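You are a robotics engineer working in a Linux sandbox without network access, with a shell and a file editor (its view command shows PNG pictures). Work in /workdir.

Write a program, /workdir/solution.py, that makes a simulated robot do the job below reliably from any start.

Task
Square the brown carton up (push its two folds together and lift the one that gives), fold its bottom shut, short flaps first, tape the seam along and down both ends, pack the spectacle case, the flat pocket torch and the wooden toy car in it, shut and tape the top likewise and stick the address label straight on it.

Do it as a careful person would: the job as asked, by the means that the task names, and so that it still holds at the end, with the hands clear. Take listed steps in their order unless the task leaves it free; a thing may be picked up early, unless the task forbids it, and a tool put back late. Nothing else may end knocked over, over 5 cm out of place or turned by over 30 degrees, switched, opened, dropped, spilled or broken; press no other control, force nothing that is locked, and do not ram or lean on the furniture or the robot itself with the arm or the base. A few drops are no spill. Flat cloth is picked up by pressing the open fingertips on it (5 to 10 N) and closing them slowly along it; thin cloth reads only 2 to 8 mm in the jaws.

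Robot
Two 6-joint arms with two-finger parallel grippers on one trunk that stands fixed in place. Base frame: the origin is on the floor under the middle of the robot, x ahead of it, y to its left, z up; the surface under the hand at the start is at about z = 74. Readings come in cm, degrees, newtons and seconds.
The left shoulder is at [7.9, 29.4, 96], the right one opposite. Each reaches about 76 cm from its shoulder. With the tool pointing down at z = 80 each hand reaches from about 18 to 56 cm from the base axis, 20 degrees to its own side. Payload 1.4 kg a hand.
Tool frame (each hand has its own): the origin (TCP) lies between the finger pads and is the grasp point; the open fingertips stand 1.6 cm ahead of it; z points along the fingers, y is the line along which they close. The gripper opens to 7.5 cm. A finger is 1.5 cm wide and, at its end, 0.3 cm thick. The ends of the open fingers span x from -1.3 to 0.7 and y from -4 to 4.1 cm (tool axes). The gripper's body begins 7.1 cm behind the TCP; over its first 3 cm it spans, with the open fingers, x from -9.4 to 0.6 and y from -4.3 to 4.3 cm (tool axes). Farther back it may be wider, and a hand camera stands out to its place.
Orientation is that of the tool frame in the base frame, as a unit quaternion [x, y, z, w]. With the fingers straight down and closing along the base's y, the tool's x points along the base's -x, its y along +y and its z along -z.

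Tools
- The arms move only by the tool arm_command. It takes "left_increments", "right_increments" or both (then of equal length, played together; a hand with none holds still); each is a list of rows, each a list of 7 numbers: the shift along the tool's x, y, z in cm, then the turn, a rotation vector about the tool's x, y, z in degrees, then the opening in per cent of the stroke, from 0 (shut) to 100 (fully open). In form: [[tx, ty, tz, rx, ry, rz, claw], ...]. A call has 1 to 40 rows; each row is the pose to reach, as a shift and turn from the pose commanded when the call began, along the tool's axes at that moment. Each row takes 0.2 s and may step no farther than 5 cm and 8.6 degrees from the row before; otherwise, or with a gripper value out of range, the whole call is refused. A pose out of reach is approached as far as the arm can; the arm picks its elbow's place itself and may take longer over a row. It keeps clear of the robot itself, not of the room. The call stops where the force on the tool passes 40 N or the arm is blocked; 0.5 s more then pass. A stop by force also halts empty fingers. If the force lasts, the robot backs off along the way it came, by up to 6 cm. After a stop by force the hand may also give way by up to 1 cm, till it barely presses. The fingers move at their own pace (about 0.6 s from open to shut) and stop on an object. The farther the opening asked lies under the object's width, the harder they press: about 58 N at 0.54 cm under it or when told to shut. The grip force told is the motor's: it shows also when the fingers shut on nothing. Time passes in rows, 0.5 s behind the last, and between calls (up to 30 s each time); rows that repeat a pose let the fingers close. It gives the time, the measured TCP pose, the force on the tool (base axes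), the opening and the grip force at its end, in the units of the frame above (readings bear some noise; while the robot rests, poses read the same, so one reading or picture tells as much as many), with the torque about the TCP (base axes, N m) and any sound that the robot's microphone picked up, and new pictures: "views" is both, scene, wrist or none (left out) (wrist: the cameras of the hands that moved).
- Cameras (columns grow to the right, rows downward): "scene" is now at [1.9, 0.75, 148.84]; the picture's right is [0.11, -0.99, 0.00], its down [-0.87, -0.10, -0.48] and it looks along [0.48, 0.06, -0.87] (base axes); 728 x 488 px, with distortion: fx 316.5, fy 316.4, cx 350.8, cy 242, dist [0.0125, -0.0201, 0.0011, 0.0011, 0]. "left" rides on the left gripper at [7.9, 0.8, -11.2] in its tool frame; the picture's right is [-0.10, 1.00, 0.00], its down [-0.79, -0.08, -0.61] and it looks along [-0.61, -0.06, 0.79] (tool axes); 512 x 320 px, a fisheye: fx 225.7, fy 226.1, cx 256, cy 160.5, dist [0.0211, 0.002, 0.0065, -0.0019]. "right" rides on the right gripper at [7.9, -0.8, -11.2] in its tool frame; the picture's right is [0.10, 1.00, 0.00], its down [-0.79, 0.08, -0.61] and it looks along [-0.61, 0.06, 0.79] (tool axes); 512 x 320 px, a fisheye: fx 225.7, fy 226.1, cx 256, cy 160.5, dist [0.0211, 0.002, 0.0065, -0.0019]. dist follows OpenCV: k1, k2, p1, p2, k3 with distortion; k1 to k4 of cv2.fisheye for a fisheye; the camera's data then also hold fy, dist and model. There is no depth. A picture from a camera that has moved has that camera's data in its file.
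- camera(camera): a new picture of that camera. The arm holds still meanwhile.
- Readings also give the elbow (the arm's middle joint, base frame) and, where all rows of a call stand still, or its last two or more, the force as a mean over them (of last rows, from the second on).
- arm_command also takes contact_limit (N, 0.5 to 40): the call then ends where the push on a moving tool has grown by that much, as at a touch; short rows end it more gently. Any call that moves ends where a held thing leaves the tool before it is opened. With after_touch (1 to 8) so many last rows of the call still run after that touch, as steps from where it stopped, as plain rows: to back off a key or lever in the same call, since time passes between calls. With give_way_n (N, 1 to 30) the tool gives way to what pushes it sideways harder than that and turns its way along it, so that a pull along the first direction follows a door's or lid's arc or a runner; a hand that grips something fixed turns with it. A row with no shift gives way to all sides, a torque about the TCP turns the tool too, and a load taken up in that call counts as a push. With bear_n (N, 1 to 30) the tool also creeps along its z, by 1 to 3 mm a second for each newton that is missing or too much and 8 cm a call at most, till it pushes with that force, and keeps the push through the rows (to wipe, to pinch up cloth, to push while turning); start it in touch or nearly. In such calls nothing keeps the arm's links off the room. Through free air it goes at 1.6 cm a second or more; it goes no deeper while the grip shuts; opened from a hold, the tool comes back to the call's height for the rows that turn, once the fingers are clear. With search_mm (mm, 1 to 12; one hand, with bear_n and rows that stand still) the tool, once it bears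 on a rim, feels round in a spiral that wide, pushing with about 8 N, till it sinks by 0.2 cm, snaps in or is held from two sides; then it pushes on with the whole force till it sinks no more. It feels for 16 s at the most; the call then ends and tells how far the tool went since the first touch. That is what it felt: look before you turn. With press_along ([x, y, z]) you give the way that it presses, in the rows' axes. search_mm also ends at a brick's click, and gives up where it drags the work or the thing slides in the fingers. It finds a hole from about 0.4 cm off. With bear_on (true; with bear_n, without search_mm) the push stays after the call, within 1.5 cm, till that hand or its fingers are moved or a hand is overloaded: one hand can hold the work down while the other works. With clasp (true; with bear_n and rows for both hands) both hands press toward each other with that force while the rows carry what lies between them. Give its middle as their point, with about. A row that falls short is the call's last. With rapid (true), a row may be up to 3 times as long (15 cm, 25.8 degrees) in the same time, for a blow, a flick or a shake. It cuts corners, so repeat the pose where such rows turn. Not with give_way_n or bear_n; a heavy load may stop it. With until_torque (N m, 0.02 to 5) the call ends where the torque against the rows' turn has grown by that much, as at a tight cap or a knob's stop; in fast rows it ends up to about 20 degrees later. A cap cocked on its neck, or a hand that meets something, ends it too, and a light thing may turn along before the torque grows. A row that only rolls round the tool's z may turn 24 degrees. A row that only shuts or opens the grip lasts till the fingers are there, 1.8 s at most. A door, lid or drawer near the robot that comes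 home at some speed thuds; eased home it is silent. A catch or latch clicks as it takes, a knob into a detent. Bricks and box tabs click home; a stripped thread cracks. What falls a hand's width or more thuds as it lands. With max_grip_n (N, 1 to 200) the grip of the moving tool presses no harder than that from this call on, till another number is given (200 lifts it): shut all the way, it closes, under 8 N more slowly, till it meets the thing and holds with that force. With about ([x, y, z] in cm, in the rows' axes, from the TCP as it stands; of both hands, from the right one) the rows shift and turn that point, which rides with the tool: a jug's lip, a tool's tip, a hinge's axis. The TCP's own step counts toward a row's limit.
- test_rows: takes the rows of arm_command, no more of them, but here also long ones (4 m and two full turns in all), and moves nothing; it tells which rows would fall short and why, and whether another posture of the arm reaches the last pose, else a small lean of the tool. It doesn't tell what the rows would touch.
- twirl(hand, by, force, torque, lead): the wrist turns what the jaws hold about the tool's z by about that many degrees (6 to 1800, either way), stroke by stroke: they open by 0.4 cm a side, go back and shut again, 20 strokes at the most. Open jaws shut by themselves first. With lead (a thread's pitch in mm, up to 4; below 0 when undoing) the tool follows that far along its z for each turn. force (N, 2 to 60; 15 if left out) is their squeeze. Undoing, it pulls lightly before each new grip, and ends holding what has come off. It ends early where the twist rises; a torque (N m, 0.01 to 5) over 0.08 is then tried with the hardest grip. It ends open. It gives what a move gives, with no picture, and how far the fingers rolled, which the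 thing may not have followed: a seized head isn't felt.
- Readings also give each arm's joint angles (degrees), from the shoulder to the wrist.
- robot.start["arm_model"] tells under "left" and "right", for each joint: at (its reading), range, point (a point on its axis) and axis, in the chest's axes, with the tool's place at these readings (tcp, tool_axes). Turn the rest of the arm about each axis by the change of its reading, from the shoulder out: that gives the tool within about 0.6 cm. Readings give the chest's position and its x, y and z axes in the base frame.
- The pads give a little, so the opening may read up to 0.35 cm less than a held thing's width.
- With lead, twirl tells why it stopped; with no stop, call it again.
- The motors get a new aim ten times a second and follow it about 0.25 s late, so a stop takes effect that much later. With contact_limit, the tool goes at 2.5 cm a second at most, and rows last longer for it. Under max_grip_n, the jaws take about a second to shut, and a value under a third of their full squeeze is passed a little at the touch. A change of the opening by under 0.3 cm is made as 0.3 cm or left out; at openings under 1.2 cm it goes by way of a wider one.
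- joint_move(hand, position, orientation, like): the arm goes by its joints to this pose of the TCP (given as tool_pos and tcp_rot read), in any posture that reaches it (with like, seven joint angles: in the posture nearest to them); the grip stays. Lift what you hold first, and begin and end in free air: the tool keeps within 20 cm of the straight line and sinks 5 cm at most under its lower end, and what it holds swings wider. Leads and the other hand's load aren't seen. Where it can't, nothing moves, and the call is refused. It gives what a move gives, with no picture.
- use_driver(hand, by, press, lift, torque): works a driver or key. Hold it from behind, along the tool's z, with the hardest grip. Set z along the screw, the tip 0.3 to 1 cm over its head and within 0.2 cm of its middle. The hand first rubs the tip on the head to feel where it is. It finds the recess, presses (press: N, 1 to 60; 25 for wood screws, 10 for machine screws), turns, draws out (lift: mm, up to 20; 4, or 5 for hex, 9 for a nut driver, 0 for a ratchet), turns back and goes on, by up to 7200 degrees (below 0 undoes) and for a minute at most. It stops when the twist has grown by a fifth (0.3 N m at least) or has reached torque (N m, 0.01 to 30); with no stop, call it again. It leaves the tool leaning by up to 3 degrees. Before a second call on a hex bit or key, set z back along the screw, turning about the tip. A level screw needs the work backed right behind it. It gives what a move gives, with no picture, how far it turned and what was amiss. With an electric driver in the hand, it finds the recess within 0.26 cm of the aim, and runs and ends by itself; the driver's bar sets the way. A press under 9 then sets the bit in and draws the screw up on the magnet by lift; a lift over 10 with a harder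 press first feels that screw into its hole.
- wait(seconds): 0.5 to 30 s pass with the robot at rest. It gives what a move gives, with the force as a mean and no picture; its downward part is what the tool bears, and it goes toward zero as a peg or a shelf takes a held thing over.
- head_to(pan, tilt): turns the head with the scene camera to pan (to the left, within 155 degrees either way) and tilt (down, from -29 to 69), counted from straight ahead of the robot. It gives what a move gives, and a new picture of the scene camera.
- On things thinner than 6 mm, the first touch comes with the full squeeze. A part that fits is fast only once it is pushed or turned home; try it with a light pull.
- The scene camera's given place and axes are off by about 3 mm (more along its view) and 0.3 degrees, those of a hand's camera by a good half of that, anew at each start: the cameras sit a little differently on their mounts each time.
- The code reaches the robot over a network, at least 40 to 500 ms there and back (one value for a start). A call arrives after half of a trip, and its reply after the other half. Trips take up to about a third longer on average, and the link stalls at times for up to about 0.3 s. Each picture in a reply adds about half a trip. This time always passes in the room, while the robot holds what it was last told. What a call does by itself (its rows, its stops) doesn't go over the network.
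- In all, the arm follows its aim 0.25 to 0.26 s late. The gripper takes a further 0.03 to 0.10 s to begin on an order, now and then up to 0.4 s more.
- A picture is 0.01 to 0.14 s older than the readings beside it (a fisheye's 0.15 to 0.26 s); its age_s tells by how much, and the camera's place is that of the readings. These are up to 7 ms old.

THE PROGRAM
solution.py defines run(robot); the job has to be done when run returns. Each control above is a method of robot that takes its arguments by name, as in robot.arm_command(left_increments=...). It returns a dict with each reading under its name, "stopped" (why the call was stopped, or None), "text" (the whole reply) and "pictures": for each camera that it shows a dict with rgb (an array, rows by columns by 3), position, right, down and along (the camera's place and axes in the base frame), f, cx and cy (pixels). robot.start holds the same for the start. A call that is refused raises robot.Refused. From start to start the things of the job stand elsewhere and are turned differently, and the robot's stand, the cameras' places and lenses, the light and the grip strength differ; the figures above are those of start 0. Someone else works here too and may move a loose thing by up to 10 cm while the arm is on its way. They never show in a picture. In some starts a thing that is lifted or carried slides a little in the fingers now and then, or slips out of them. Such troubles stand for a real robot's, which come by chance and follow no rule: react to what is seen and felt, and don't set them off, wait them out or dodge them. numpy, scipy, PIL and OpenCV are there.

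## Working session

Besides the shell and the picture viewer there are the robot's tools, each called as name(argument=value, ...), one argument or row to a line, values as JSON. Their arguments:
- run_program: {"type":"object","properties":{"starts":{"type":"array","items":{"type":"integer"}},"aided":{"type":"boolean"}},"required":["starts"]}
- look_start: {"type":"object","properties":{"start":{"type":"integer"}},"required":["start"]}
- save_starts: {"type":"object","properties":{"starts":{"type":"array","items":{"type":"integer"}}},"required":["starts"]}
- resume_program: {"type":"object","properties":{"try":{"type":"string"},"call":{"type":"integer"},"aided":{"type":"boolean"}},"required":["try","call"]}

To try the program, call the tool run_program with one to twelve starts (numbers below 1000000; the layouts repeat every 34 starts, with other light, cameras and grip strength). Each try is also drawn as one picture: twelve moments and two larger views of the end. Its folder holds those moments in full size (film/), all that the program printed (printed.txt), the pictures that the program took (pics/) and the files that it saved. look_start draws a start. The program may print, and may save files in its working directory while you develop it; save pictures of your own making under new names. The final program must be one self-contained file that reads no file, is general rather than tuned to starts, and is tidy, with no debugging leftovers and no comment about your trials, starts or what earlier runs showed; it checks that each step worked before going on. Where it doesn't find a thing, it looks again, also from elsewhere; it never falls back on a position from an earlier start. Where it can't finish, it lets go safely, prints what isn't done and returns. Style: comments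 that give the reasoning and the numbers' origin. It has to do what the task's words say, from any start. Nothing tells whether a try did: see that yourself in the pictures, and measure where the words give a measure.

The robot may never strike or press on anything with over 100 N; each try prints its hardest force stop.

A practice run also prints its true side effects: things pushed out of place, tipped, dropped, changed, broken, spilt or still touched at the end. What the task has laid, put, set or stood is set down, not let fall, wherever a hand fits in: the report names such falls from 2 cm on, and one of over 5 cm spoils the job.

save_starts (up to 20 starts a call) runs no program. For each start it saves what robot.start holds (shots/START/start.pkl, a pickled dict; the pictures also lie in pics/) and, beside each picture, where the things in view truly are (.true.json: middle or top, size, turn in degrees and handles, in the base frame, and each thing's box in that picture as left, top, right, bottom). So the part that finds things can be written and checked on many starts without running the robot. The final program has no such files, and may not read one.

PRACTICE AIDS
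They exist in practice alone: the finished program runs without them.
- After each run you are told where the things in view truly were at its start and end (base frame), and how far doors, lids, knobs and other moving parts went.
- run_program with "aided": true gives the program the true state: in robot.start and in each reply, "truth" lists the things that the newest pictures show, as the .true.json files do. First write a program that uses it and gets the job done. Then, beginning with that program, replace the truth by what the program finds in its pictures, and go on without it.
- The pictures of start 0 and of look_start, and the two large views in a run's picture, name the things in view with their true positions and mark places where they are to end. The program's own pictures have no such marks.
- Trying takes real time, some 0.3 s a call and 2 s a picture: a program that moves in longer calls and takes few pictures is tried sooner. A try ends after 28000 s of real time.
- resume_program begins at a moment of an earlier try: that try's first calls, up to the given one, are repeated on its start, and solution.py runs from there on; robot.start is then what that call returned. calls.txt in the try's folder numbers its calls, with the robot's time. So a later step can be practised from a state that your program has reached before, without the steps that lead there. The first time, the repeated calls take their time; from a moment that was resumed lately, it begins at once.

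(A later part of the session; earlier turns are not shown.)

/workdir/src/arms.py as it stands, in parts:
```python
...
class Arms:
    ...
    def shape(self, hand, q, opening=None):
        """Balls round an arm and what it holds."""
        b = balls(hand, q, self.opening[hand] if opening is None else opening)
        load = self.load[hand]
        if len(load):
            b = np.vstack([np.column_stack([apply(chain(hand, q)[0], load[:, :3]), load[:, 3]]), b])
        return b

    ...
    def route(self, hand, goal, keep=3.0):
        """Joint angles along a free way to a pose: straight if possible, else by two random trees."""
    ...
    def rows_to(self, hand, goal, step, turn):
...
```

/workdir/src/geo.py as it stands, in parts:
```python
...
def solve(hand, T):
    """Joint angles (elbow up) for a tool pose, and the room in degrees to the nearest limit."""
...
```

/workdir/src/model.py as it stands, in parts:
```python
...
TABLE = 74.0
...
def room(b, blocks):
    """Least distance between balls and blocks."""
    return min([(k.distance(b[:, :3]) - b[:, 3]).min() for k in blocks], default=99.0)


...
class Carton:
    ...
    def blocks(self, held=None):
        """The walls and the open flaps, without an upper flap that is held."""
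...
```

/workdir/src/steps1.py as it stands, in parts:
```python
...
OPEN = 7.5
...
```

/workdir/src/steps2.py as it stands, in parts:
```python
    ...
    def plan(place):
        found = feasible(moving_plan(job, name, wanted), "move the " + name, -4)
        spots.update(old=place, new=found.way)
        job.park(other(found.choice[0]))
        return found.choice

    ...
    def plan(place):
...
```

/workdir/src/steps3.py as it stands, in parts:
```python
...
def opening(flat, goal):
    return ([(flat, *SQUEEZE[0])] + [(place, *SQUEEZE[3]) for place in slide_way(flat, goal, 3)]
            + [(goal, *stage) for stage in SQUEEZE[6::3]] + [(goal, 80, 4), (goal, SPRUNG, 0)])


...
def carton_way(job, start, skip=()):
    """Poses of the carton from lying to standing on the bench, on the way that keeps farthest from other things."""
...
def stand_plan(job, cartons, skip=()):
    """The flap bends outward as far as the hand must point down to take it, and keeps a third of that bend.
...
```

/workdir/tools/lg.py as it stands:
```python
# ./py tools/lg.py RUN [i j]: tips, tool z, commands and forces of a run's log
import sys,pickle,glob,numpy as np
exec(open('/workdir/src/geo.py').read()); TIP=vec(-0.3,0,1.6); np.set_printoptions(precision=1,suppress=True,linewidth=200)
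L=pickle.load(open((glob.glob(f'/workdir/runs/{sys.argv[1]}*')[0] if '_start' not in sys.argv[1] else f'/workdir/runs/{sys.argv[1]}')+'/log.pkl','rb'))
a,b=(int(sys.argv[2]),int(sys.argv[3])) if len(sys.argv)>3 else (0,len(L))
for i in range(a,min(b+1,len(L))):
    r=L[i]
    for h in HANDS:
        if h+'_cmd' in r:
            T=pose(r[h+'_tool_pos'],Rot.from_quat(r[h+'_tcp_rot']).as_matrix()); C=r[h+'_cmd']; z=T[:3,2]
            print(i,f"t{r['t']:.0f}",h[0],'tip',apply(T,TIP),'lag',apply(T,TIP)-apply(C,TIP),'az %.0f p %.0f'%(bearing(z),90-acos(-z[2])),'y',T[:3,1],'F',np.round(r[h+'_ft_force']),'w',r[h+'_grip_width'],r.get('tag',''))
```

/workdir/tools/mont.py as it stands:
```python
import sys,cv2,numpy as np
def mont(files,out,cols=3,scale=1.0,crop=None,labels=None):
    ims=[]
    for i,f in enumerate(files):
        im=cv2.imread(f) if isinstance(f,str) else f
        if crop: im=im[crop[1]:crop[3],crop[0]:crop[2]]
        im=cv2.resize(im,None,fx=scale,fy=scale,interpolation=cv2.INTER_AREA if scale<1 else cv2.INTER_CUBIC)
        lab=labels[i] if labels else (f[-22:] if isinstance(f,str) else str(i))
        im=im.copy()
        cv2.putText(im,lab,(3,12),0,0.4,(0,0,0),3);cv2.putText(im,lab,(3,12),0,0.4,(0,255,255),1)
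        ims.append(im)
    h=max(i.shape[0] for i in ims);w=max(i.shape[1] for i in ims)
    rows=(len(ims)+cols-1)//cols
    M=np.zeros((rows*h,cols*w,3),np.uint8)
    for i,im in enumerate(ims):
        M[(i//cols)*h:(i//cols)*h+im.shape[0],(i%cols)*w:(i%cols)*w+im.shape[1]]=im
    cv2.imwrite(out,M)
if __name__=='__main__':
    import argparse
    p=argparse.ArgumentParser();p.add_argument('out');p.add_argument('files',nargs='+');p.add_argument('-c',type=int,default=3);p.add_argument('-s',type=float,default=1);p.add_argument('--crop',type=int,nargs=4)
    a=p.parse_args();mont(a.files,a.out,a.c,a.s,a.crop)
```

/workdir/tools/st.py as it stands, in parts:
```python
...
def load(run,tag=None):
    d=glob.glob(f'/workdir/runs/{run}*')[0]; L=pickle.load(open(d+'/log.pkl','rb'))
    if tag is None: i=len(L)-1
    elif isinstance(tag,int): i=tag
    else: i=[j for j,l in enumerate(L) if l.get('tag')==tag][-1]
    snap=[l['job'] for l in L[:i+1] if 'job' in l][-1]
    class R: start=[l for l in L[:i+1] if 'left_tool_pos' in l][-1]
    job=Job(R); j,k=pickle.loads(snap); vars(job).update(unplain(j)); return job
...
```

```bash
cd /workdir && cat src/steps5.py && ./py tools/lg.py 075_start22 57 61; cat tools/st.py tools/pic.py
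```

```text
# ---------------------------------------------------------------- turning over
# Between two finger ends the carton swings as on an axle. This point of the end walls is about level with its centre of
# mass and nearer, so that the carton comes to hang with its far wall down once it is lifted by 5.5 cm.
AXLE, LIFT = vec(0, -4.2, -1.6), 8.0


def laid_over(carton, shift):
    """The carton after that quarter turn and a shift, seen from its open end."""
    T = turned(carton.T, carton.seam, -90, apply(carton.T, AXLE)) @ pose(0 * Z, rot(X, 180))
    return Carton(T, carton.shear, carton.lower, carton.upper).moved(shift).resting()


def squeezing(hand, T, force, carton):
    return loaded(hand, T, (-force * OUTWARD[hand] * carton.seam, apply(T, TIP)))


def clasp_plan(job, shift, skip=()):
    """The hands only shift, for the carton slides out between finger ends that turn. They keep out of its swing."""
    carton = job.carton
    swing = Block(carton.T @ pose(AXLE + 4 * Z), (LENGTH + 2 * CARD, 28, 36))

    def way(hand, pitch, inward, roll):
        out = OUTWARD[hand] * X
        R = frame(cos(inward) * (cos(pitch) * Y - sin(pitch) * Z) - sin(inward) * out, x=-out) @ rot(Z, roll)
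        T, out = carton.T @ tip_at(AXLE + out * (LENGTH / 2 + 0.9), R), OUTWARD[hand] * carton.seam
        held = [T, shifted(T, LIFT * Z), shifted(T, shift + 0.8 * Z)]
        if all(solve(hand, squeezing(hand, H, 18, carton))[1] > 2 for H in held):
            return [shifted(T, 3 * out), *held, shifted(held[-1], 4 * out + 2 * Z)]

    work = [[swing]] * 3 + [laid_over(carton, shift).blocks()] * 2
    return job.choose_both(way, [range(0, 91, 15), (25, 30, 35, 45, 60, 75), (0, 90, -90, 180)], opening=0, enough=2.5, work=work,
                           cost=lambda pitch, inward, roll: 0.01 * (75 - inward), skip=["carton", *skip])


def choose_lying_place(job):
    """How far to shift the carton so that it can be stood up again, were the loose things away. Reserves the room."""
    loose, best = ["tape gun", *GOODS], (-99, None, None)
    for along, across in sorted(itertools.product((0, -4, 4, 8), (0, 4, 8, 12)), key=lambda p: math.dist(p, (0, 4))):
        shift = along * job.carton.seam + across * job.carton.across
        cartons = carton_way(job, laid_over(job.carton, shift), loose)
        spheres = np.vstack([filled(c.blocks()) for c in cartons[:-1]])
        score = min(room(spheres, job.others("carton", *loose) + TRUNK) - 0.5, job.inside_edge([cartons[0].middle]) - 7)
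        plans = []
        for plan in (lambda: stand_plan(job, cartons, loose), lambda: clasp_plan(job, shift, loose)):
            if score > best[0]:
                plans.append(plan())
                score = min(score, plans[-1].score)
        if score > best[0]:
            ways = [("left", plans[0].way), *plans[1].way.items()]
            best = (score, shift, np.vstack([spheres, *[b for hand, way in ways for b in job.shapes(hand, way, 0)]]))
        if score > 0.5:
            break
    if best[1] is None:
        raise Failed("found no place to turn the carton over")
    job.reserve(best[2])
    return best[1]


def lay_over(job, shift, force):
    """Lifts the carton between the hands till it has swung round, and lays it on its far wall. Tells whether it did."""
    carton, plan = job.carton, feasible(clasp_plan(job, shift), "clasp the carton", -2)
    for hand in HANDS:
        job.opening[hand] = 0
        job.travel(hand, plan.way[hand][0])
    if not still_there(job):
        return False
    stages = [(1, 0), (1, force), (1, force), (2, force), (3, force), (3, 0)]
    job.glide(**{h: [squeezing(h, plan.way[h][i], push, carton) for i, push in stages] for h in HANDS}, step=0.7)
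    job.glide(**{hand: plan.way[hand][-1:] for hand in HANDS}, step=1.5)
    # Lying, the carton shows the head no more of the tape than a tail.
    sight = job.look()
    tape = sight.mask("tape") & (sight.draw([prism(carton.T, oblong(32, 36), 0, HEIGHT / 2)]) > 0)
    strip = sight.draw([prism(carton.T, oblong(LENGTH, 4.8), HEIGHT / 2, HEIGHT / 2)])
    if TRACE: print("   tape", tape.sum(), strip.sum())
    if np.count_nonzero(tape) > 0.7 * np.count_nonzero(strip):
        see_again(job)
        return False
    job.put_carton(laid_over(carton, shift))
    return True


def turn_over(job):
    """A quarter turn between the hands, and another one by a flap."""
    for force in (18, 18, 21, 24):
        shift = choose_lying_place(job)
        make_room(job)
        if lay_over(job, shift, force):
            break
        job.park(*HANDS)
    else:
        raise Failed("the carton did not swing over")
    job.reserve()
    see_again(job)
    job.park("right")
    stand_up(job)
    steer(job, "left")
    grip = inv(job.carton.hinge(1)) @ job.aim["left"]
    job.put_carton(job.carton.folded(1, 0))
    job.move("left", job.carton.hinge(1) @ grip, step=1.2, turn=4)
    off_flap(job, "left", 1)
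    job.park("left")
    see_again(job)


# ---------------------------------------------------------------- packing
def in_carton(carton, along, across, height, tilt=0.0):
    """The hand pointing down into the carton with its camera toward the left end and its finger ends at that height over
    the bottom. It is 20.2 cm long, so it fits no other way. A tilt takes the finger ends toward the far wall."""
    p = carton.middle + along * carton.seam + across * carton.across + (height - HEIGHT / 2) * Z
    return tip_at(p, rot(carton.seam, tilt) @ frame(-Z, x=-carton.seam))


def packing_way(carton, across, height, tilt, ease):
    """The hand goes in with room on the fingers' side. Then it shifts till they touch the flap there, which leaves all
    the spare 1.8 cm to the camera, whatever the errors. Over the carton it leans as far as the arm's reach asks."""
    rim = HEIGHT + FLAP
    return [in_carton(carton, -0.5, 0, rim + 3.5, ease), in_carton(carton, -0.5, 0, rim - 4, ease / 3),
            in_carton(carton, -0.5, 0, rim - 8.5), in_carton(carton, 2.0, 0, rim - 8.5), in_carton(carton, 1.6, 0, height + 6),
            in_carton(carton, 1.4, across, height + 4.5, tilt), in_carton(carton, 1.4, across, height + 1, tilt)]


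# Where each thing goes: how far from the middle toward the far wall, on how high a bed, and the hand's tilt. The hand is
# too long to reach the carton's ends, so there are two lanes only and the torch lies on the case.
PACKING = {"spectacle case": (3.7, 0, 10), "wooden toy car": (-3.7, 0, -10), "flat pocket torch": (3.4, 3.4, 3)}


def shows_inside(job, name):
    sight = job.look("right")
    mouth = prism(job.carton.T, oblong(LENGTH - 2, WIDTH - 2), -3, 0)
    return np.count_nonzero(sight.mask(GOODS[name][0]) & (sight.draw([mouth]) > 0)) > 150


def within_reach(job, name, place):
    """Whether the right hand can take a good there from straight above, as it has to for packing."""
    return any(plan.score > 0.3 for plan in good_grips(job, name, place, "right", upright=True))


@again_if_lost
def pack_good(job, name):
    def grip(place):
        return "right", feasible(max(good_grips(job, name, place, "right", upright=True), default=Plan(-99, None, None),
                                     key=lambda plan: plan.score), "reach the " + name).way

    for _ in range(3):
        if not within_reach(job, name, job.places[name]):
            move_good(job, name, partial(within_reach, job, name))
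    job.park("left")
    take_good(job, name, grip)
    across, bed, tilt = PACKING[name]
    for _ in range(4):
        plan = feasible(job.choose("right", lambda ease: packing_way(job.carton, across, bed + 1.3, tilt, ease), [range(0, 31, 6)],
                                   cost=lambda ease: 0.04 * ease, enough=2.0, opening=job.width("right"), skip=["carton"]),
                        "reach into the carton")
        job.travel("right", plan.way[0], step=3, turn=6)
        if still_there(job):
            break
    job.settle({"right": plan.way[0]}, turn=True)
    job.move("right", *[job.ahead("right", T) for T in plan.way[1:3]], step=1.5, turn=4)
    job.move("right", *[job.ahead("right", T) for T in plan.way[3:]], step=1.2, turn=4)
    job.feel(["right"], -Z, farthest=2.2)
    job.jaws("right", job.width("right") + (1.0 if name != "wooden toy car" else 1.4), max_grip_n=200)
    job.load["right"] = job.load["right"][:0]
    job.move("right", *plan.way[-2:-4:-1], in_carton(job.carton, 1.2, 0, 11), *plan.way[1::-1], step=1.5, turn=4)
    if not shows_inside(job, name):
        raise Failed("the %s does not show in the carton" % name)


def pack(job):
    """The car may go in at any time, so it goes first if it lies at hand or where the others have to be passed on."""
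    case, car, torch = PACKING
    for name in (case, torch, car):
        for blocking in (car, torch):
            if (name not in job.places or within_reach(job, name, job.places[name])
                    or moving_plan(job, name, partial(within_reach, job, name)).score > -1):
                break
            if blocking == car and car in job.places:
                pack_good(job, car)
            elif blocking == torch != name:
                move_good(job, torch, lambda place: place[1, 3] > 22)
        if name in job.places:
            pack_good(job, name)
57 t147 l tip [ 47.1 -19.6  76.2] lag [ 0.2  0.2 -0.1] az -69 p 46 y [ 0.5  0.7 -0.5] F [ 0.  1. -1.] w 0.0 
57 t147 r tip [ 25.9 -45.   86.1] lag [-0.  -0.1  0.1] az 50 p 71 y [0.6 0.7 0.3] F [-1. -1.  2.] w 0.0 
58 t149 l tip [ 46.9 -17.4  82.9] lag [ 0.1  0.  -0.3] az -69 p 46 y [ 0.5  0.7 -0.5] F [ 4. -3. -0.] w 0.0 
58 t149 r tip [ 21.9 -47.   92.9] lag [ 0.1  0.1 -0. ] az 50 p 70 y [0.6 0.7 0.3] F [-0. -1. -1.] w 0.0 
60 t152 r tip [  9.4 -54.5 102.3] lag [-0.1 -0.1 -0. ] az -80 p 80 y [1.  0.1 0. ] F [ 1.  0. -1.] w 0.0 
61 t158 l tip [ 26.2 -15.5  77.9] lag [ 2.5  8.3 -8.1] az -103 p 37 y [ 1.  -0.1 -0.2] F [-2.  2.  4.] w 7.49 
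# exec(open('tools/st.py').read()); job=load('063','lay_gun_down')
import pickle,glob
exec(open('/workdir/solution.py').read().split("RESUME='")[0].split("RESUME=b")[0])
def load(run,tag=None):
    d=glob.glob(f'/workdir/runs/{run}*')[0]; L=pickle.load(open(d+'/log.pkl','rb'))
    if tag is None: i=len(L)-1
    elif isinstance(tag,int): i=tag
    else: i=[j for j,l in enumerate(L) if l.get('tag')==tag][-1]
    snap=[l['job'] for l in L[:i+1] if 'job' in l][-1]
    class R: start=[l for l in L[:i+1] if 'left_tool_pos' in l][-1]
    job=Job(R); j,k=pickle.loads(snap); vars(job).update(unplain(j)); return job
def sight_at(run,i,cam='scene'):
    import json
    d=glob.glob(f'/workdir/runs/{run}*')[0]; pics=[p for p in sorted(glob.glob(d+'/pics/*.png'),key=lambda f:int(os.path.basename(f).split('_')[0])) if not os.path.basename(p).startswith('000')]
    idx=[int(l.split()[0]) for l in open(d+'/calls.txt') if l.split()[-1] in('camera','head_to')][-len(pics):]
    p=min((abs(k-i),p) for k,p in zip(idx,pics) if cam in os.path.basename(p))[1]
    j=json.load(open(p[:-4]+'.json')); j['rgb']=cv2.imread(p)[...,::-1].copy(); c=table_colour(j['rgb'])
    return Sight(j,c if c is not None else load(run,i).colours['scene'],None if cam=='scene' else load(run,i).at(cam)[:3,3])
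# ./py tools/pic.py RUN_startN i j ... [-c cols] [-s scale] [-z 1 = no crop]: pictures of these log entries -> /tmp/m.png
import sys,glob,os,cv2
sys.path.insert(0,'/workdir/tools')
from mont import mont
a=sys.argv[1:]; opt={}
for k in('-c','-s','-z'):
    if k in a: i=a.index(k); opt[k]=float(a[i+1]); del a[i:i+2]
files=[];labs=[]
for w in a:
    if 'start' in w:
        d='/workdir/runs/'+w; run=w
        pics=sorted(glob.glob(d+'/pics/*.png'),key=lambda f:int(os.path.basename(f).split('_')[0])); pics=[p for p in pics if not os.path.basename(p).startswith('000')]
        idx=[int(l.split()[0]) for l in open(d+'/calls.txt') if l.split()[-1] in('camera','head_to')][-len(pics):]
        if os.path.exists(d+'/offset'): idx=[i-int(open(d+'/offset').read()) for i in idx]
        continue
    k=min(range(len(idx)),key=lambda k:abs(idx[k]-int(w))); im=cv2.imread(pics[k])
    if not opt.get('-z'): im=im[30:330,230:550] if 'scene' in pics[k] else im[10:310,96:416]
    files.append(im); labs.append(f'{run} #{idx[k]}')
mont(files,'/tmp/m.png',int(opt.get('-c',3)),opt.get('-s',1.6),None,labs)
```

```bash
cd /workdir && cat src/model.py | sed -n 1,110p; cat > /tmp/a.py <<'E'
exec(open('/workdir/tools/st.py').read())
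job=load('075_start22',60)
print({k:v[:3,3].round(1) for k,v in job.places.items()})
cartons=carton_way(job,job.carton); plan=stand_plan(job,cartons)
print(plan.score,plan.choice,plan.way[0][:3,3])
job.opening['left']=OPEN
way=job.route('left',plan.way[0]); print(len(way))
rows=job.rows_to('left',plan.way[0],4,8)
for i,T in enumerate(rows):
    q,m=solve('left',T); b=job.shape('left',q)
    print(i,T[:3,3],q,round(m,1),{n:round(room(b,k),1) for n,k in job.blocks.items() if room(b,k)<4},round((b[:,2]-b[:,3]).min()-TABLE,1))
E
./py /tmp/a.py; sed -n 60,64p runs/075_start22/calls.txt
```

```text
# ---------------------------------------------------------------- shapes
TABLE = 74.0
TIP = vec(-0.3, 0, 1.6)  # middle of the finger ends in the tool frame


class Block:
    """A box in the room: the pose of its middle and its half sizes."""

    def __init__(self, T, size):
        self.T, self.half = T, np.asarray(size, float) / 2

    def distance(self, pts):
        d = np.abs((pts - self.T[:3, 3]) @ self.T[:3, :3]) - self.half
        return np.linalg.norm(np.maximum(d, 0), axis=-1) + np.minimum(d.max(-1), 0)

    def balls(self, radius=1.5):
        """Balls that roughly fill the block."""
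        radius = min(radius, *self.half)
        rows = [np.linspace(radius - h, h - radius, int(np.ceil(h / 2))) if h > 2 else [0] for h in self.half]
        middles = apply(self.T, list(itertools.product(*rows)))
        return np.column_stack([middles, np.full(len(middles), radius)])


def filled(blocks):
    return np.vstack([block.balls() for block in blocks])


# The stand with the plate that carries the arms, and the mast of the head. They are measured in the scene picture;
# the robot keeps another 1.8 cm round the stand.
TRUNK = [Block(pose([4.3, 0, 71.3]), (24, 86, 40)), Block(pose([-3, 0, 120]), (8, 8, 62))]

# Balls (x, y, z, radius) that cover a finger, with y counted from its pad, and the rest of a hand.
FINGER = np.array([[0.3, 0.15, 1.35, 0.25], [-1, 0.15, 1.35, 0.25], [0.1, 0.5, -1.5, 0.5], [-3.1, 0.5, -1.5, 0.5],
                   [-1.5, 0.5, -1.5, 0.5], *([x, 0.7, -3.1, 0.7] for x in (-0.1, -1.9, -3.7, -5.5)),
                   *([x, 1.0, -4.8, 1.0] for x in (-0.3, -2.3, -4.4, -6.4)), [-8.4, 1.0, -5.2, 1.0]])
FINGER_ENDS = [i + first for first in (0, len(FINGER)) for i in range(3)]
PALM = np.array([[x, y, -8.3, 1.4] for x in (-0.6, -4.4, -8.2) for y in (-3.1, 0, 3.1)]
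                + [[-4.4, 0, -12.5, 3.6], [-4.4, 0, -16.6, 4.0], [3, 0, -11.8, 1.0], [8.2, 0, -11.8, 2.4]])


def balls(hand, q, opening=0.0):
    """Balls that cover the hand and the arm, in the base frame."""
    T, joints = chain(hand, q)
    finger = FINGER + vec(0, opening / 2, 0, 0)
    local = np.vstack([finger, finger * vec(1, -1, 1, 1), PALM])
    shoulder, elbow, wrist = joints[:3]
    motor = joints[3] + 7 * rot(Z, q[0]) @ rot(Y, sum(q[1:4])) @ Z
    arm = [[*motor, 3.3], [*wrist, 4.5], [*elbow, 5.5]] + [[*(elbow + (wrist - elbow) * t), 4.5] for t in (0.25, 0.5, 0.75)]
    arm += [[*(shoulder + (elbow - shoulder) * t), 4.0] for t in (0.5, 0.75)]
    return np.vstack([np.column_stack([apply(T, local[:, :3]), local[:, 3]]), arm])


def room(b, blocks):
    """Least distance between balls and blocks."""
    return min([(k.distance(b[:, :3]) - b[:, 3]).min() for k in blocks], default=99.0)


def apart(a, b):
    """Least distance between two sets of balls."""
    return (np.linalg.norm(a[:, None, :3] - b[None, :, :3], axis=-1) - a[:, None, 3] - b[None, :, 3]).min()


def between(a, b):
    """Room between two arms, less what the robot itself keeps: 1.5 cm, and 4.8 round an elbow and a square forearm.

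    The last 49 balls are the arm's own; any before them cover what it holds, of which the robot knows nothing.
    """
    kept = np.full((len(a), len(b)), 1.5)
    kept[-6:-2, -49:] = kept[-49:, -6:-2] = 4.8
    return (np.linalg.norm(a[:, None, :3] - b[None, :, :3], axis=-1) - a[:, None, 3] - b[None, :, 3] - kept).min()


def own_room(hand, b):
    """Distance of the hand and forearm from the trunk, and of the hand from the arm's own shoulder and upper arm."""
    own = np.vstack([b[-2:], [[*BASE[hand], 6.0]]])
    return min(room(b[:-2], TRUNK), apart(b[:-6], own))


# The carton's inner sizes, the length of its flaps and the card's thickness. The creases of the
# short flaps lie one card lower than those of the long ones, which are to lie on top.
LENGTH, WIDTH, HEIGHT, FLAP, CARD = 22.0, 16.0, 10.1, 8.0, 0.35


class Carton:
    """The carton: x runs along the seam and z toward the end that is worked on.

    Its sides are counted round z from +x on, so that 0 and 2 are the short ones. The flaps' angles
    are 0 when open and 90 when shut; None stands for an end that is taped or of no interest.
    """

    def __init__(self, T, shear=90, upper=(0, 0, 0, 0), lower=(0, 0, 0, 0)):
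        self.T, self.shear, self.upper, self.lower = T, shear, upper, lower
        self.middle, self.seam, self.axis = T[:3, 3], T[:3, 0], T[:3, 2]
        self.across = rot(self.axis, shear) @ self.seam

    def but(self, **changes):
        return Carton(**{**dict(T=self.T, shear=self.shear, upper=self.upper, lower=self.lower), **changes})

    def side(self, k):
        """Middle of a wall's inner face, the way along it, the way out of it, and its length."""
        sign = 1 if k < 2 else -1
        if k % 2:
            p, along, length = self.across * WIDTH / 2, -self.seam, LENGTH
        else:
            p, along, length = self.seam * LENGTH / 2, self.across, WIDTH
        return self.middle + sign * p, sign * along, sign * cross(along, self.axis), length

    def flap(self, k, angle, end=1):
{'tape gun': array([ 66.4, -68.1,  76.9]), 'spectacle case': array([48.7, 10.1, 74. ]), 'wooden toy car': array([29.9,  4.8, 74. ]), 'leaflet': array([ 80.4, -42.2,  74. ]), 'label': array([ 60.2, -12.1,  81.5]), 'flat pocket torch': array([37.4, 10. , 74. ])}
-1.009618857904842 (25, 6, -70, 6.2) [ 24.6 -22.5  86.1]
9
0 [ 45.9 -15.1  87.6] [-42.   53.8 -30.6  26.3 -18.7 -21.6] 18.7 {'carton': np.float64(-0.5)} 10.4
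1 [ 45.3 -13.7  90.9] [-41.2  48.6 -28.7  29.8 -19.2 -21. ] 20.4 {'carton': np.float64(2.8)} 13.7
2 [ 45.4 -10.1  91.9] [-37.5  44.9 -25.3  33.6 -22.5 -20.1] 23.6 {} 14.6
3 [45.7 -6.2 91.3] [-32.9  43.3 -21.9  36.6 -26.9 -19.2] 27.0 {} 13.8
4 [45.6 -2.4 91. ] [-28.3  41.7 -18.4  39.6 -31.2 -18.4] 30.7 {} 13.4
5 [44.8 -1.  90.1] [-26.4  39.7 -11.8  35.6 -36.3 -11. ] 38.2 {} 12.4
6 [44.5 -2.1 89.5] [-27.8  39.3  -9.3  30.9 -37.2  -6.4] 41.3 {} 11.9
7 [44.1 -3.2 89. ] [-29.2  38.8  -6.7  26.3 -38.2  -1.8] 44.5 {} 11.5
8 [43.7 -4.3 88.5] [-30.6  38.4  -4.2  21.7 -39.2   2.9] 47.8 {} 11.3
9 [43.2 -5.4 88.1] [-32.   38.   -1.7  17.  -40.1   7.5] 47.9 {} 11.1
10 [42.6 -6.5 87.8] [-33.5  37.5   0.9  12.4 -41.1  12.1] 46.9 {'carton': np.float64(3.2)} 11.1
11 [42.  -7.6 87.5] [-34.9  37.1   3.4   7.7 -42.   16.8] 46.0 {'carton': np.float64(1.9)} 11.2
12 [41.4 -8.6 87.4] [-36.3  36.7   5.9   3.1 -43.   21.4] 45.0 {'carton': np.float64(0.7)} 10.4
13 [40.6 -9.6 87.3] [-37.7  36.2   8.5  -1.5 -44.   26. ] 44.0 {'carton': np.float64(-0.4)} 9.6
14 [ 39.8 -10.6  87.3] [-39.2  35.8  11.   -6.2 -44.9  30.7] 43.1 {'carton': np.float64(-0.1)} 9.0
15 [ 38.9 -11.6  87.4] [-40.6  35.3  13.5 -10.8 -45.9  35.3] 42.1 {'carton': np.float64(0.3)} 8.7
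16 [ 38.  -12.5  87.5] [-42.   34.9  16.1 -15.4 -46.8  39.9] 41.2 {'carton': np.float64(-0.1)} 8.5
17 [ 36.9 -13.4  87.8] [-43.4  34.5  18.6 -20.1 -47.8  44.6] 40.2 {'carton': np.float64(-0.5)} 8.5
18 [ 35.7 -14.1  88.1] [-44.9  34.   21.1 -24.7 -48.8  49.2] 39.2 {'carton': np.float64(0.2)} 8.7
19 [ 34.5 -14.8  88.6] [-46.3  33.6  23.7 -29.3 -49.7  53.8] 38.3 {'carton': np.float64(1.1)} 9.1
20 [ 33.2 -15.5  89.1] [-47.7  33.2  26.2 -34.  -50.7  58.5] 37.3 {'carton': np.float64(2.0)} 9.7
21 [ 31.6 -16.7  89.1] [-49.9  34.4  27.8 -39.6 -51.   63. ] 37.0 {'carton': np.float64(2.5)} 9.9
22 [ 29.8 -18.5  88.4] [-52.9  37.7  28.  -46.3 -50.5  67.2] 37.5 {'carton': np.float64(1.7)} 9.6
23 [ 27.6 -20.5  87.3] [-56.4  42.1  27.4 -53.3 -49.4  71.1] 34.7 {'carton': np.float64(-1.3)} 8.9
24 [ 25.1 -22.2  86.3] [-60.   46.7  26.8 -60.4 -48.3  75. ] 27.6 {'carton': np.float64(-3.0)} 7.9
25 [ 24.6 -22.5  86.1] [-60.6  47.5  26.7 -61.7 -48.1  75.7] 26.3 {'carton': np.float64(-2.9)} 7.6
60 152.5 s arm_command
61 157.9 s arm_command
62 161.2 s head_to
```

```bash
cd /workdir && grep -v '^ *$' runs/075_start3/printed.txt | grep -v "^   seen" | cut -c1-150 | sed -n 10,26p; ./py tools/tape.py 075_start17 213 260
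```

```text
== spread_near_flap #121 t278 cpu16
== hold_short_flaps #124 t288 cpu16
== finish_long_flap #135 t318 cpu17
== finish_long_flap #147 t346 cpu17
== shut_end #148 t353 cpu18
== press_long_flaps #163 t377 cpu18
  plan -0.6 hold the carton for the tape (9, 20, -95, -45) l mate@3=0.2
   heard 198 snap
== draw_tape #200 t441 cpu19
== tape_seam #210 t467 cpu20
== lay_over #217 t491 cpu21
== stand_up #225 t510 cpu23
== turn_over #232 t522 cpu23
== moved spectacle case #247 t546 cpu24
== pack_good spectacle case #266 t580 cpu25
  plan -1.1 move the flat pocket torch () left [49.  0.]
  !! margin 280 left -5.2 [-18.  80. -76.  76. -28.  71.] take
213 L roller [-17.9   0.8  -5.8] lean 9 F [-1.  0. -4.] TRUE [-14.1   1.9  -5.8] lean 19 yaw 1 tip 2 box [-0.7 -0.2] -1 L 0.3 16 
214 R roller [-18.2   0.2  -5.4] lean 7 F [-2. -1. -4.] TRUE [-14.3   1.2  -5.4] lean 17 yaw 2 tip 2 box [-0.7 -0.2] -1 L 0.3 16 
215 R roller [-15.7  -0.4  -5.5] lean 3 F [-8.  0. -4.] TRUE [-12.5   0.5  -6. ] lean 11 yaw 1 tip 0 box [-0.7 -0.2] -1 L 0.3 16 
216 R roller [-15.8   0.1  -5.5] lean 8 F [ 0.  1. -6.] TRUE [-12.6   0.9  -5.6] lean 16 yaw 2 tip 1 box [-0.7 -0.2] -1 L 0.3 16 
217 R roller [-15.8   0.   -1.9] lean 8 F [-2.  1. -4.] TRUE [-12.6   1.1  -2. ] lean 16 yaw -0 tip 1 box [-0.7 -0.2] -1 L 0.3 17 
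218 R roller [-15.8   0.1  -1.5] lean 8 F [-1.  1. -7.] TRUE [-12.6   0.9  -1.6] lean 16 yaw 1 tip 1 box [-0.7 -0.2] -1 L 0.3 16 
219 R roller [-15.8   0.1  -1.1] lean 8 F [ 1.  1. -5.] TRUE [-12.6   0.9  -1.1] lean 16 yaw 1 tip 1 box [-0.7 -0.2] -1 L 0.3 16 
220 R roller [-15.7   0.1  -0.6] lean 8 F [ 0.  3. -6.] TRUE [-12.6   0.9  -0.7] lean 16 yaw 1 tip 1 box [-0.7 -0.2] -1 L 0.3 16 
221 R roller [-15.7   0.1  -0.2] lean 8 F [ 2.  1. -5.] TRUE [-12.5   0.9  -0.3] lean 17 yaw 2 tip 1 box [-0.7 -0.2] -1 L 0.3 16 
222 R roller [-14.9   0.    0.5] lean 10 F [-1.  1. -4.] TRUE [-11.7   0.9   0.7] lean 18 yaw 1 tip 1 box [-0.6 -0.2] -1 L 0.3 16 
223 R roller [-12.9   0.6   1. ] lean 13 F [ 3.  1. -6.] TRUE [-9.6  1.4  1.4] lean 22 yaw 2 tip 2 box [-0.6 -0.2] -1 L 0.3 17 
224 R roller [-12.7   0.3   0.7] lean 11 F [-3.  0.  4.] TRUE [-8.9  1.3  1.2] lean 21 yaw 0 tip 1 box [-0.6 -0.2] -1 L 0.3 16 
225 R roller [-11.5  -0.2   1. ] lean 7 F [-3.  0.  6.] TRUE [-7.6  1.1  1.3] lean 17 yaw -1 tip 0 box [-0.6 -0.2] -1 L 0.3 17 
227 R roller [-4.9 -1.   2. ] lean -4 F [-3.  1.  8.] TRUE [-1.4  0.7  1.2] lean 5 yaw 1 tip 0 box [-0.7 -0.3] -1 L 0.3 16 
229 R roller [ 0.  -0.9  2.6] lean -11 F [-1. -0.  5.] TRUE [3.1 1.2 1.2] lean -3 yaw -0 tip 1 box [-0.7 -0.3] -1 L 0.3 16 
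231 L roller [ 0.  -0.9  2.6] lean -11 F [-0. -0.  4.] TRUE [3.1 1.2 1.2] lean -3 yaw -0 tip 1 box [-0.7 -0.3] -1 L 5.3 0 
232 L roller [ 0.1 -0.9  2.6] lean -11 F [-1.  0.  4.] TRUE [3.1 1.2 1.2] lean -3 yaw -0 tip 1 box [-0.7 -0.3] -1 L 4.1 -1 
233 L roller [ 0.1 -0.8  2.6] lean -11 F [1. 0. 4.] TRUE [3.2 0.7 1.2] lean -3 yaw 2 tip 1 box [-0.7  0.1] -1 L 0.4 21 
234 L roller [ 0.1 -0.8  2.6] lean -11 F [ 0. -0.  4.] TRUE [3.1 0.7 1.1] lean -3 yaw 3 tip 1 box [-0.7  0.1] -1 L 0.4 20 
235 L roller [ 0.1 -0.8  2.6] lean -11 F [-0.  1.  5.] TRUE [3.1 0.7 1.1] lean -3 yaw 3 tip 1 box [-0.7  0.1] -1 L 0.5 22 
237 R roller [ 2.  -0.9  3.4] lean -24 F [-1. -1.  4.] TRUE [4.2 0.7 1.1] lean -18 yaw 2 tip 1 box [-0.7  0.1] 0 L 0.5 20 
239 R roller [ 4.3 -0.3  3.7] lean -38 F [-0. -1.  2.] TRUE [5.5 1.3 1.2] lean -33 yaw 2 tip 2 box [-0.7  0.1] 0 L 0.5 21 
241 R roller [5.8 0.2 3.6] lean -52 F [-1. -0.  2.] TRUE [6.1 1.3 1.2] lean -48 yaw 1 tip 2 box [-0.7  0.1] 0 L 0.5 21 
243 R roller [7.7 0.1 3.5] lean -52 F [-2.  1.  1.] TRUE [8.1 1.2 1. ] lean -48 yaw 2 tip 2 box [-0.7  0.1] 0 L 0.5 21 
244 R roller [8.5 0.1 3.5] lean -52 F [-1.  1.  0.] TRUE [8.9 1.1 1. ] lean -48 yaw 1 tip 2 box [-0.7  0.1] 0 L 0.5 20 
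245 R roller [9.4 0.1 3.5] lean -52 F [-2.  1.  0.] TRUE [9.6 1.  1.1] lean -48 yaw 1 tip 2 box [-0.7  0.1] 0 L 0.5 21 
246 R roller [10.2  0.1  3.4] lean -52 F [-1.  2.  0.] TRUE [10.5  1.   1.1] lean -48 yaw 1 tip 2 box [-0.7  0.1] 0 L 0.5 20 
247 R roller [12.4 -0.   1.9] lean -48 F [-1.  1. -4.] TRUE [12.7  0.9 -0.5] lean -45 yaw 1 tip 2 box [-0.7  0.1] 0 L 0.5 21 
248 R roller [11.2 -0.8  0.8] lean -49 F [ 7. -0. -3.] TRUE [12.7  0.1 -1.8] lean -45 yaw -1 tip 1 box [-1.3 -0.2] 1 L 0.5 18  rip
249 R roller [11.3 -0.1  1.3] lean -51 F [ 3.  1. -5.] TRUE [12.7  0.8 -1.2] lean -47 yaw 0 tip 2 box [-1.3 -0.2] 1 L 0.5 19 
250 R roller [11.3 -0.2 -2.8] lean -51 F [ 4.  1. -3.] TRUE [12.7  0.7 -5.2] lean -47 yaw 0 tip 2 box [-1.3 -0.2] 1 L 0.5 20 
251 R roller [11.3 -0.4 -2.4] lean -44 F [ 8. -2. -4.] TRUE [13.8  0.7 -5. ] lean -40 yaw -1 tip 2 box [-2.2 -0.3] 1 L 0.5 18  rip
252 R roller [11.4 -0.7 -2.3] lean -38 F [ 6.  0. -5.] TRUE [15.1  0.5 -4.9] lean -34 yaw -1 tip 2 box [-3.1 -0.9] 4 L 0.5 18 
253 R roller [12.3 -1.1 -2.2] lean -31 F [ 6. -0. -6.] TRUE [16.3  0.3 -4.7] lean -26 yaw -2 tip 2 box [-3.1 -0.9] 4 L 0.5 18 
254 R roller [12.4 -1.5 -1.9] lean -24 F [ 6.  0. -4.] TRUE [17.7 -0.4 -4.3] lean -19 yaw -1 tip 1 box [-3.9 -1.5] 7 L 0.5 19 
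255 R roller [13.  -1.8 -1.5] lean -17 F [ 8. -0. -2.] TRUE [18.8 -0.8 -3.7] lean -11 yaw -2 tip 0 box [-3.9 -1.5] 7 L 0.5 18 
256 R roller [13.4 -1.9 -1.2] lean -11 F [ 8.  1. -3.] TRUE [19.5 -0.7 -3.1] lean -4 yaw -2 tip 0 box [-3.9 -1.5] 7 L 0.5 18 
257 R roller [13.8 -1.8 -1. ] lean -4 F [ 9. -1. -0.] TRUE [20.3 -0.6 -2.4] lean 3 yaw -4 tip -0 box [-3.9 -1.5] 7 L 0.5 19 
258 R roller [16.7 -0.3  6.3] lean -5 F [ 1.  1. -6.] TRUE [22.3  0.7  4.7] lean 1 yaw 1 tip 3 box [-3.9 -1.5] 7 L 0.5 19  snap
259 L roller [16.7 -0.3  6.3] lean -5 F [ 2.  1. -6.] TRUE [22.1  0.2  4.7] lean 1 yaw 1 tip 3 box [-3.8 -1.5] 8 L 5.2 -1 
260 R roller [-39.4  12.2 -13.2] lean -13 F [ 0. -1. -3.] TRUE [-37.6  18.9 -13.4] lean -19 yaw -6 tip 84 box [-3.8 -1.5] 8 L 5.3 -1 
```

```bash
cd /workdir && ./py tools/tape.py 075_start3 165 200; grep -n "gun\b\|GUN\|ROLLER\|HANDLE" src/see.py | head -30
```

```text
165 R roller [-17.4   0.2  -5.5] lean 8 F [-4. -2. -3.] TRUE [-16.   -0.2  -4.8] lean 11 yaw 5 tip -1 box [-0.4  0.3] -0 L -0.4 13 
166 R roller [-13.6  -0.2  -5.4] lean 6 F [-4.  0. -5.] TRUE [-12.6  -0.5  -4.7] lean 8 yaw 2 tip -3 box [-0.4  0.3] -0 L -0.4 14  rip
167 R roller [-13.6   0.   -5.3] lean 8 F [-2.  1. -4.] TRUE [-12.8  -0.3  -4.6] lean 9 yaw 2 tip -2 box [-0.4  0.3] -0 L -0.4 14 
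168 R roller [-13.5  -0.   -1.9] lean 8 F [-2.  1. -7.] TRUE [-12.6  -0.3  -1.1] lean 10 yaw 3 tip -2 box [-0.4  0.3] -0 L -0.4 14 
169 R roller [-13.6  -0.   -1.6] lean 8 F [-2.  0. -5.] TRUE [-12.6  -0.3  -0.9] lean 10 yaw 3 tip -2 box [-0.4  0.3] -0 L -0.4 14  rip
170 R roller [-13.6  -0.   -1.2] lean 8 F [-0.  2. -5.] TRUE [-12.6  -0.2  -0.5] lean 10 yaw 2 tip -2 box [-0.4  0.3] -0 L -0.4 14 
171 R roller [-13.3  -0.2  -0.5] lean 9 F [ 0.  2. -4.] TRUE [-12.4  -0.5   0.3] lean 10 yaw 3 tip -2 box [-0.4  0.3] -0 L -0.4 14 
172 R roller [-12.3  -0.1   0.2] lean 10 F [ 2.  2. -3.] TRUE [-11.3  -0.2   1. ] lean 11 yaw -0 tip -3 box [-0.4  0.3] -0 L -0.4 13  rip
173 R roller [-9.7  0.6  0.6] lean 15 F [ 4.  1. -6.] TRUE [-8.7  0.3  1.4] lean 16 yaw 2 tip -1 box [-0.4  0.3] -0 L -0.4 14 
174 R roller [-10.4   0.2   0.2] lean 10 F [-1.  0.  3.] TRUE [-9.  -0.2  1.1] lean 13 yaw 2 tip -2 box [-0.4  0.3] -0 L -0.4 15  rip
175 R roller [-9.9 -0.1  0.2] lean 6 F [-3. -1.  4.] TRUE [-8.7 -0.3  1.1] lean 8 yaw 1 tip -3 box [-0.4  0.3] -0 L -0.4 14 
177 R roller [-4.4 -0.1  0.2] lean -4 F [-1.  0.  2.] TRUE [-2.9 -0.5  1.2] lean -2 yaw 2 tip -3 box [-0.4  0.3] -0 L -0.4 14  rip, rip
179 R roller [ 0.6 -0.2  0.3] lean -11 F [-1. -1.  2.] TRUE [ 2.2 -0.9  1.2] lean -9 yaw 2 tip -4 box [-0.4  0.3] -0 L -0.4 14  rip, rip
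181 L roller [ 0.6 -0.2  0.3] lean -11 F [-1. -0.  2.] TRUE [ 2.2 -0.9  1.2] lean -9 yaw 2 tip -4 box [-0.4  0.3] -0 L 4.5 -1 
182 L roller [ 0.6 -0.2  0.3] lean -11 F [-1. -1.  2.] TRUE [ 2.2 -0.9  1.2] lean -9 yaw 2 tip -4 box [-0.4  0.3] -0 L 3.9 0 
183 L roller [ 0.8 -0.2  0.3] lean -10 F [-0. -0. -0.] TRUE [ 2.4 -1.4  1.1] lean -9 yaw 2 tip -4 box [-0.5  0.8] -0 L 0.1 19 
184 L roller [ 0.8 -0.1  0.3] lean -10 F [-0.  0. -0.] TRUE [ 2.4 -1.4  1.1] lean -9 yaw 2 tip -4 box [-0.5  0.8] -0 L 0.1 18 
185 L roller [ 0.8 -0.1  0.3] lean -10 F [-1.  0.  0.] TRUE [ 2.5 -1.4  1.2] lean -8 yaw 4 tip -4 box [-0.5  0.8] -0 L 0.1 19 
187 R roller [ 2.6 -0.3  0.6] lean -24 F [-0. -1.  3.] TRUE [ 4.7 -1.4  1.2] lean -21 yaw 2 tip -4 box [-0.5  0.8] -0 L 0.1 19  rip
189 R roller [ 4.6 -0.4  1. ] lean -38 F [-1. -1.  2.] TRUE [ 6.8 -1.5  1.3] lean -35 yaw 2 tip -5 box [-0.5  0.8] -0 L 0.1 19  rip
191 R roller [6.1 0.  1.6] lean -53 F [-0. -0.  3.] TRUE [ 8.2 -0.7  1.2] lean -49 yaw 1 tip -4 box [-0.5  0.8] -0 L 0.1 19  rip
193 R roller [8.3 0.1 1.6] lean -52 F [-1.  0.  0.] TRUE [10.4 -0.7  1.2] lean -49 yaw 1 tip -4 box [-0.5  0.8] -0 L 0.1 18  rip
194 R roller [10.6  0.1 -0.1] lean -48 F [-1.  1. -5.] TRUE [12.9 -0.8 -0.6] lean -45 yaw 1 tip -4 box [-0.5  0.8] -0 L 0.1 18 
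195 R roller [ 9.1 -0.7 -0.9] lean -50 F [ 6. -1. -4.] TRUE [12.7 -1.6 -1.4] lean -46 yaw -1 tip -5 box [-1.4  0.2] 2 L 0.1 16  rip
196 R roller [ 9.1  0.1 -0.4] lean -52 F [ 2.  1. -5.] TRUE [13.  -0.9 -1.1] lean -47 yaw 0 tip -4 box [-1.4  0.2] 2 L 0.1 16 
197 R roller [ 9.2  0.  -4.5] lean -52 F [ 5. -1. -2.] TRUE [12.6 -0.9 -5. ] lean -48 yaw -0 tip -4 box [-1.4  0.2] 2 L 0.1 16  rip, rip
198 R roller [ 9.2 -0.1 -4.6] lean -44 F [ 5.  2. -6.] TRUE [12.9 -1.1 -4.9] lean -40 yaw -0 tip -4 box [-1.4  0.2] 2 L 0.1 16  snap
199 R roller [14.9 -0.2  6.4] lean -22 F [-1.  2. -6.] TRUE [18.7 -1.4  6.8] lean -19 yaw 0 tip -4 box [-1.4  0.2] 2 L 0.1 16 
200 L roller [14.9 -0.1  6.5] lean -22 F [-1.  1. -6.] TRUE [18.6 -1.3  6.8] lean -19 yaw 1 tip -4 box [-1.3  0.1] 2 L 4.6 -0 
158:# The tape gun's frame has its origin in the roller, x from the handle toward the roller, y to the side
160:ROLLER, ROLL, ROLL_RADIUS, HANDLE_Y, GUN_HALF = 1.2, vec(-10.45, 5.75, 0), 5.3, 3.2, 2.9
161:GUN_WEIGHT, GUN_MIDDLE = 4.5, vec(-13, 4.5, 0)
165:    handle = [(x - 23.05, y + HANDLE_Y) for x, y in oblong(13.1, 2.2)]
170:    return [Block(G @ pose([-8, 5, 0]), (18, 12.5, 5.8)), Block(G @ pose([-23, HANDLE_Y, 0]), (13, 2.4, 3.4))]
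173:def find_gun(sight, allowed):
175:    from_roll = pose(GUN_HALF * Z - ROLL)
246:         "tape gun": Kind(find_gun, gun_solids, gun_blocks),
```

```bash
cd /workdir && ./py tools/pic.py 075_start17 226 230 236 242 075_start3 179 188 -c 3 -s 1.7
```

```text
(no output)
```

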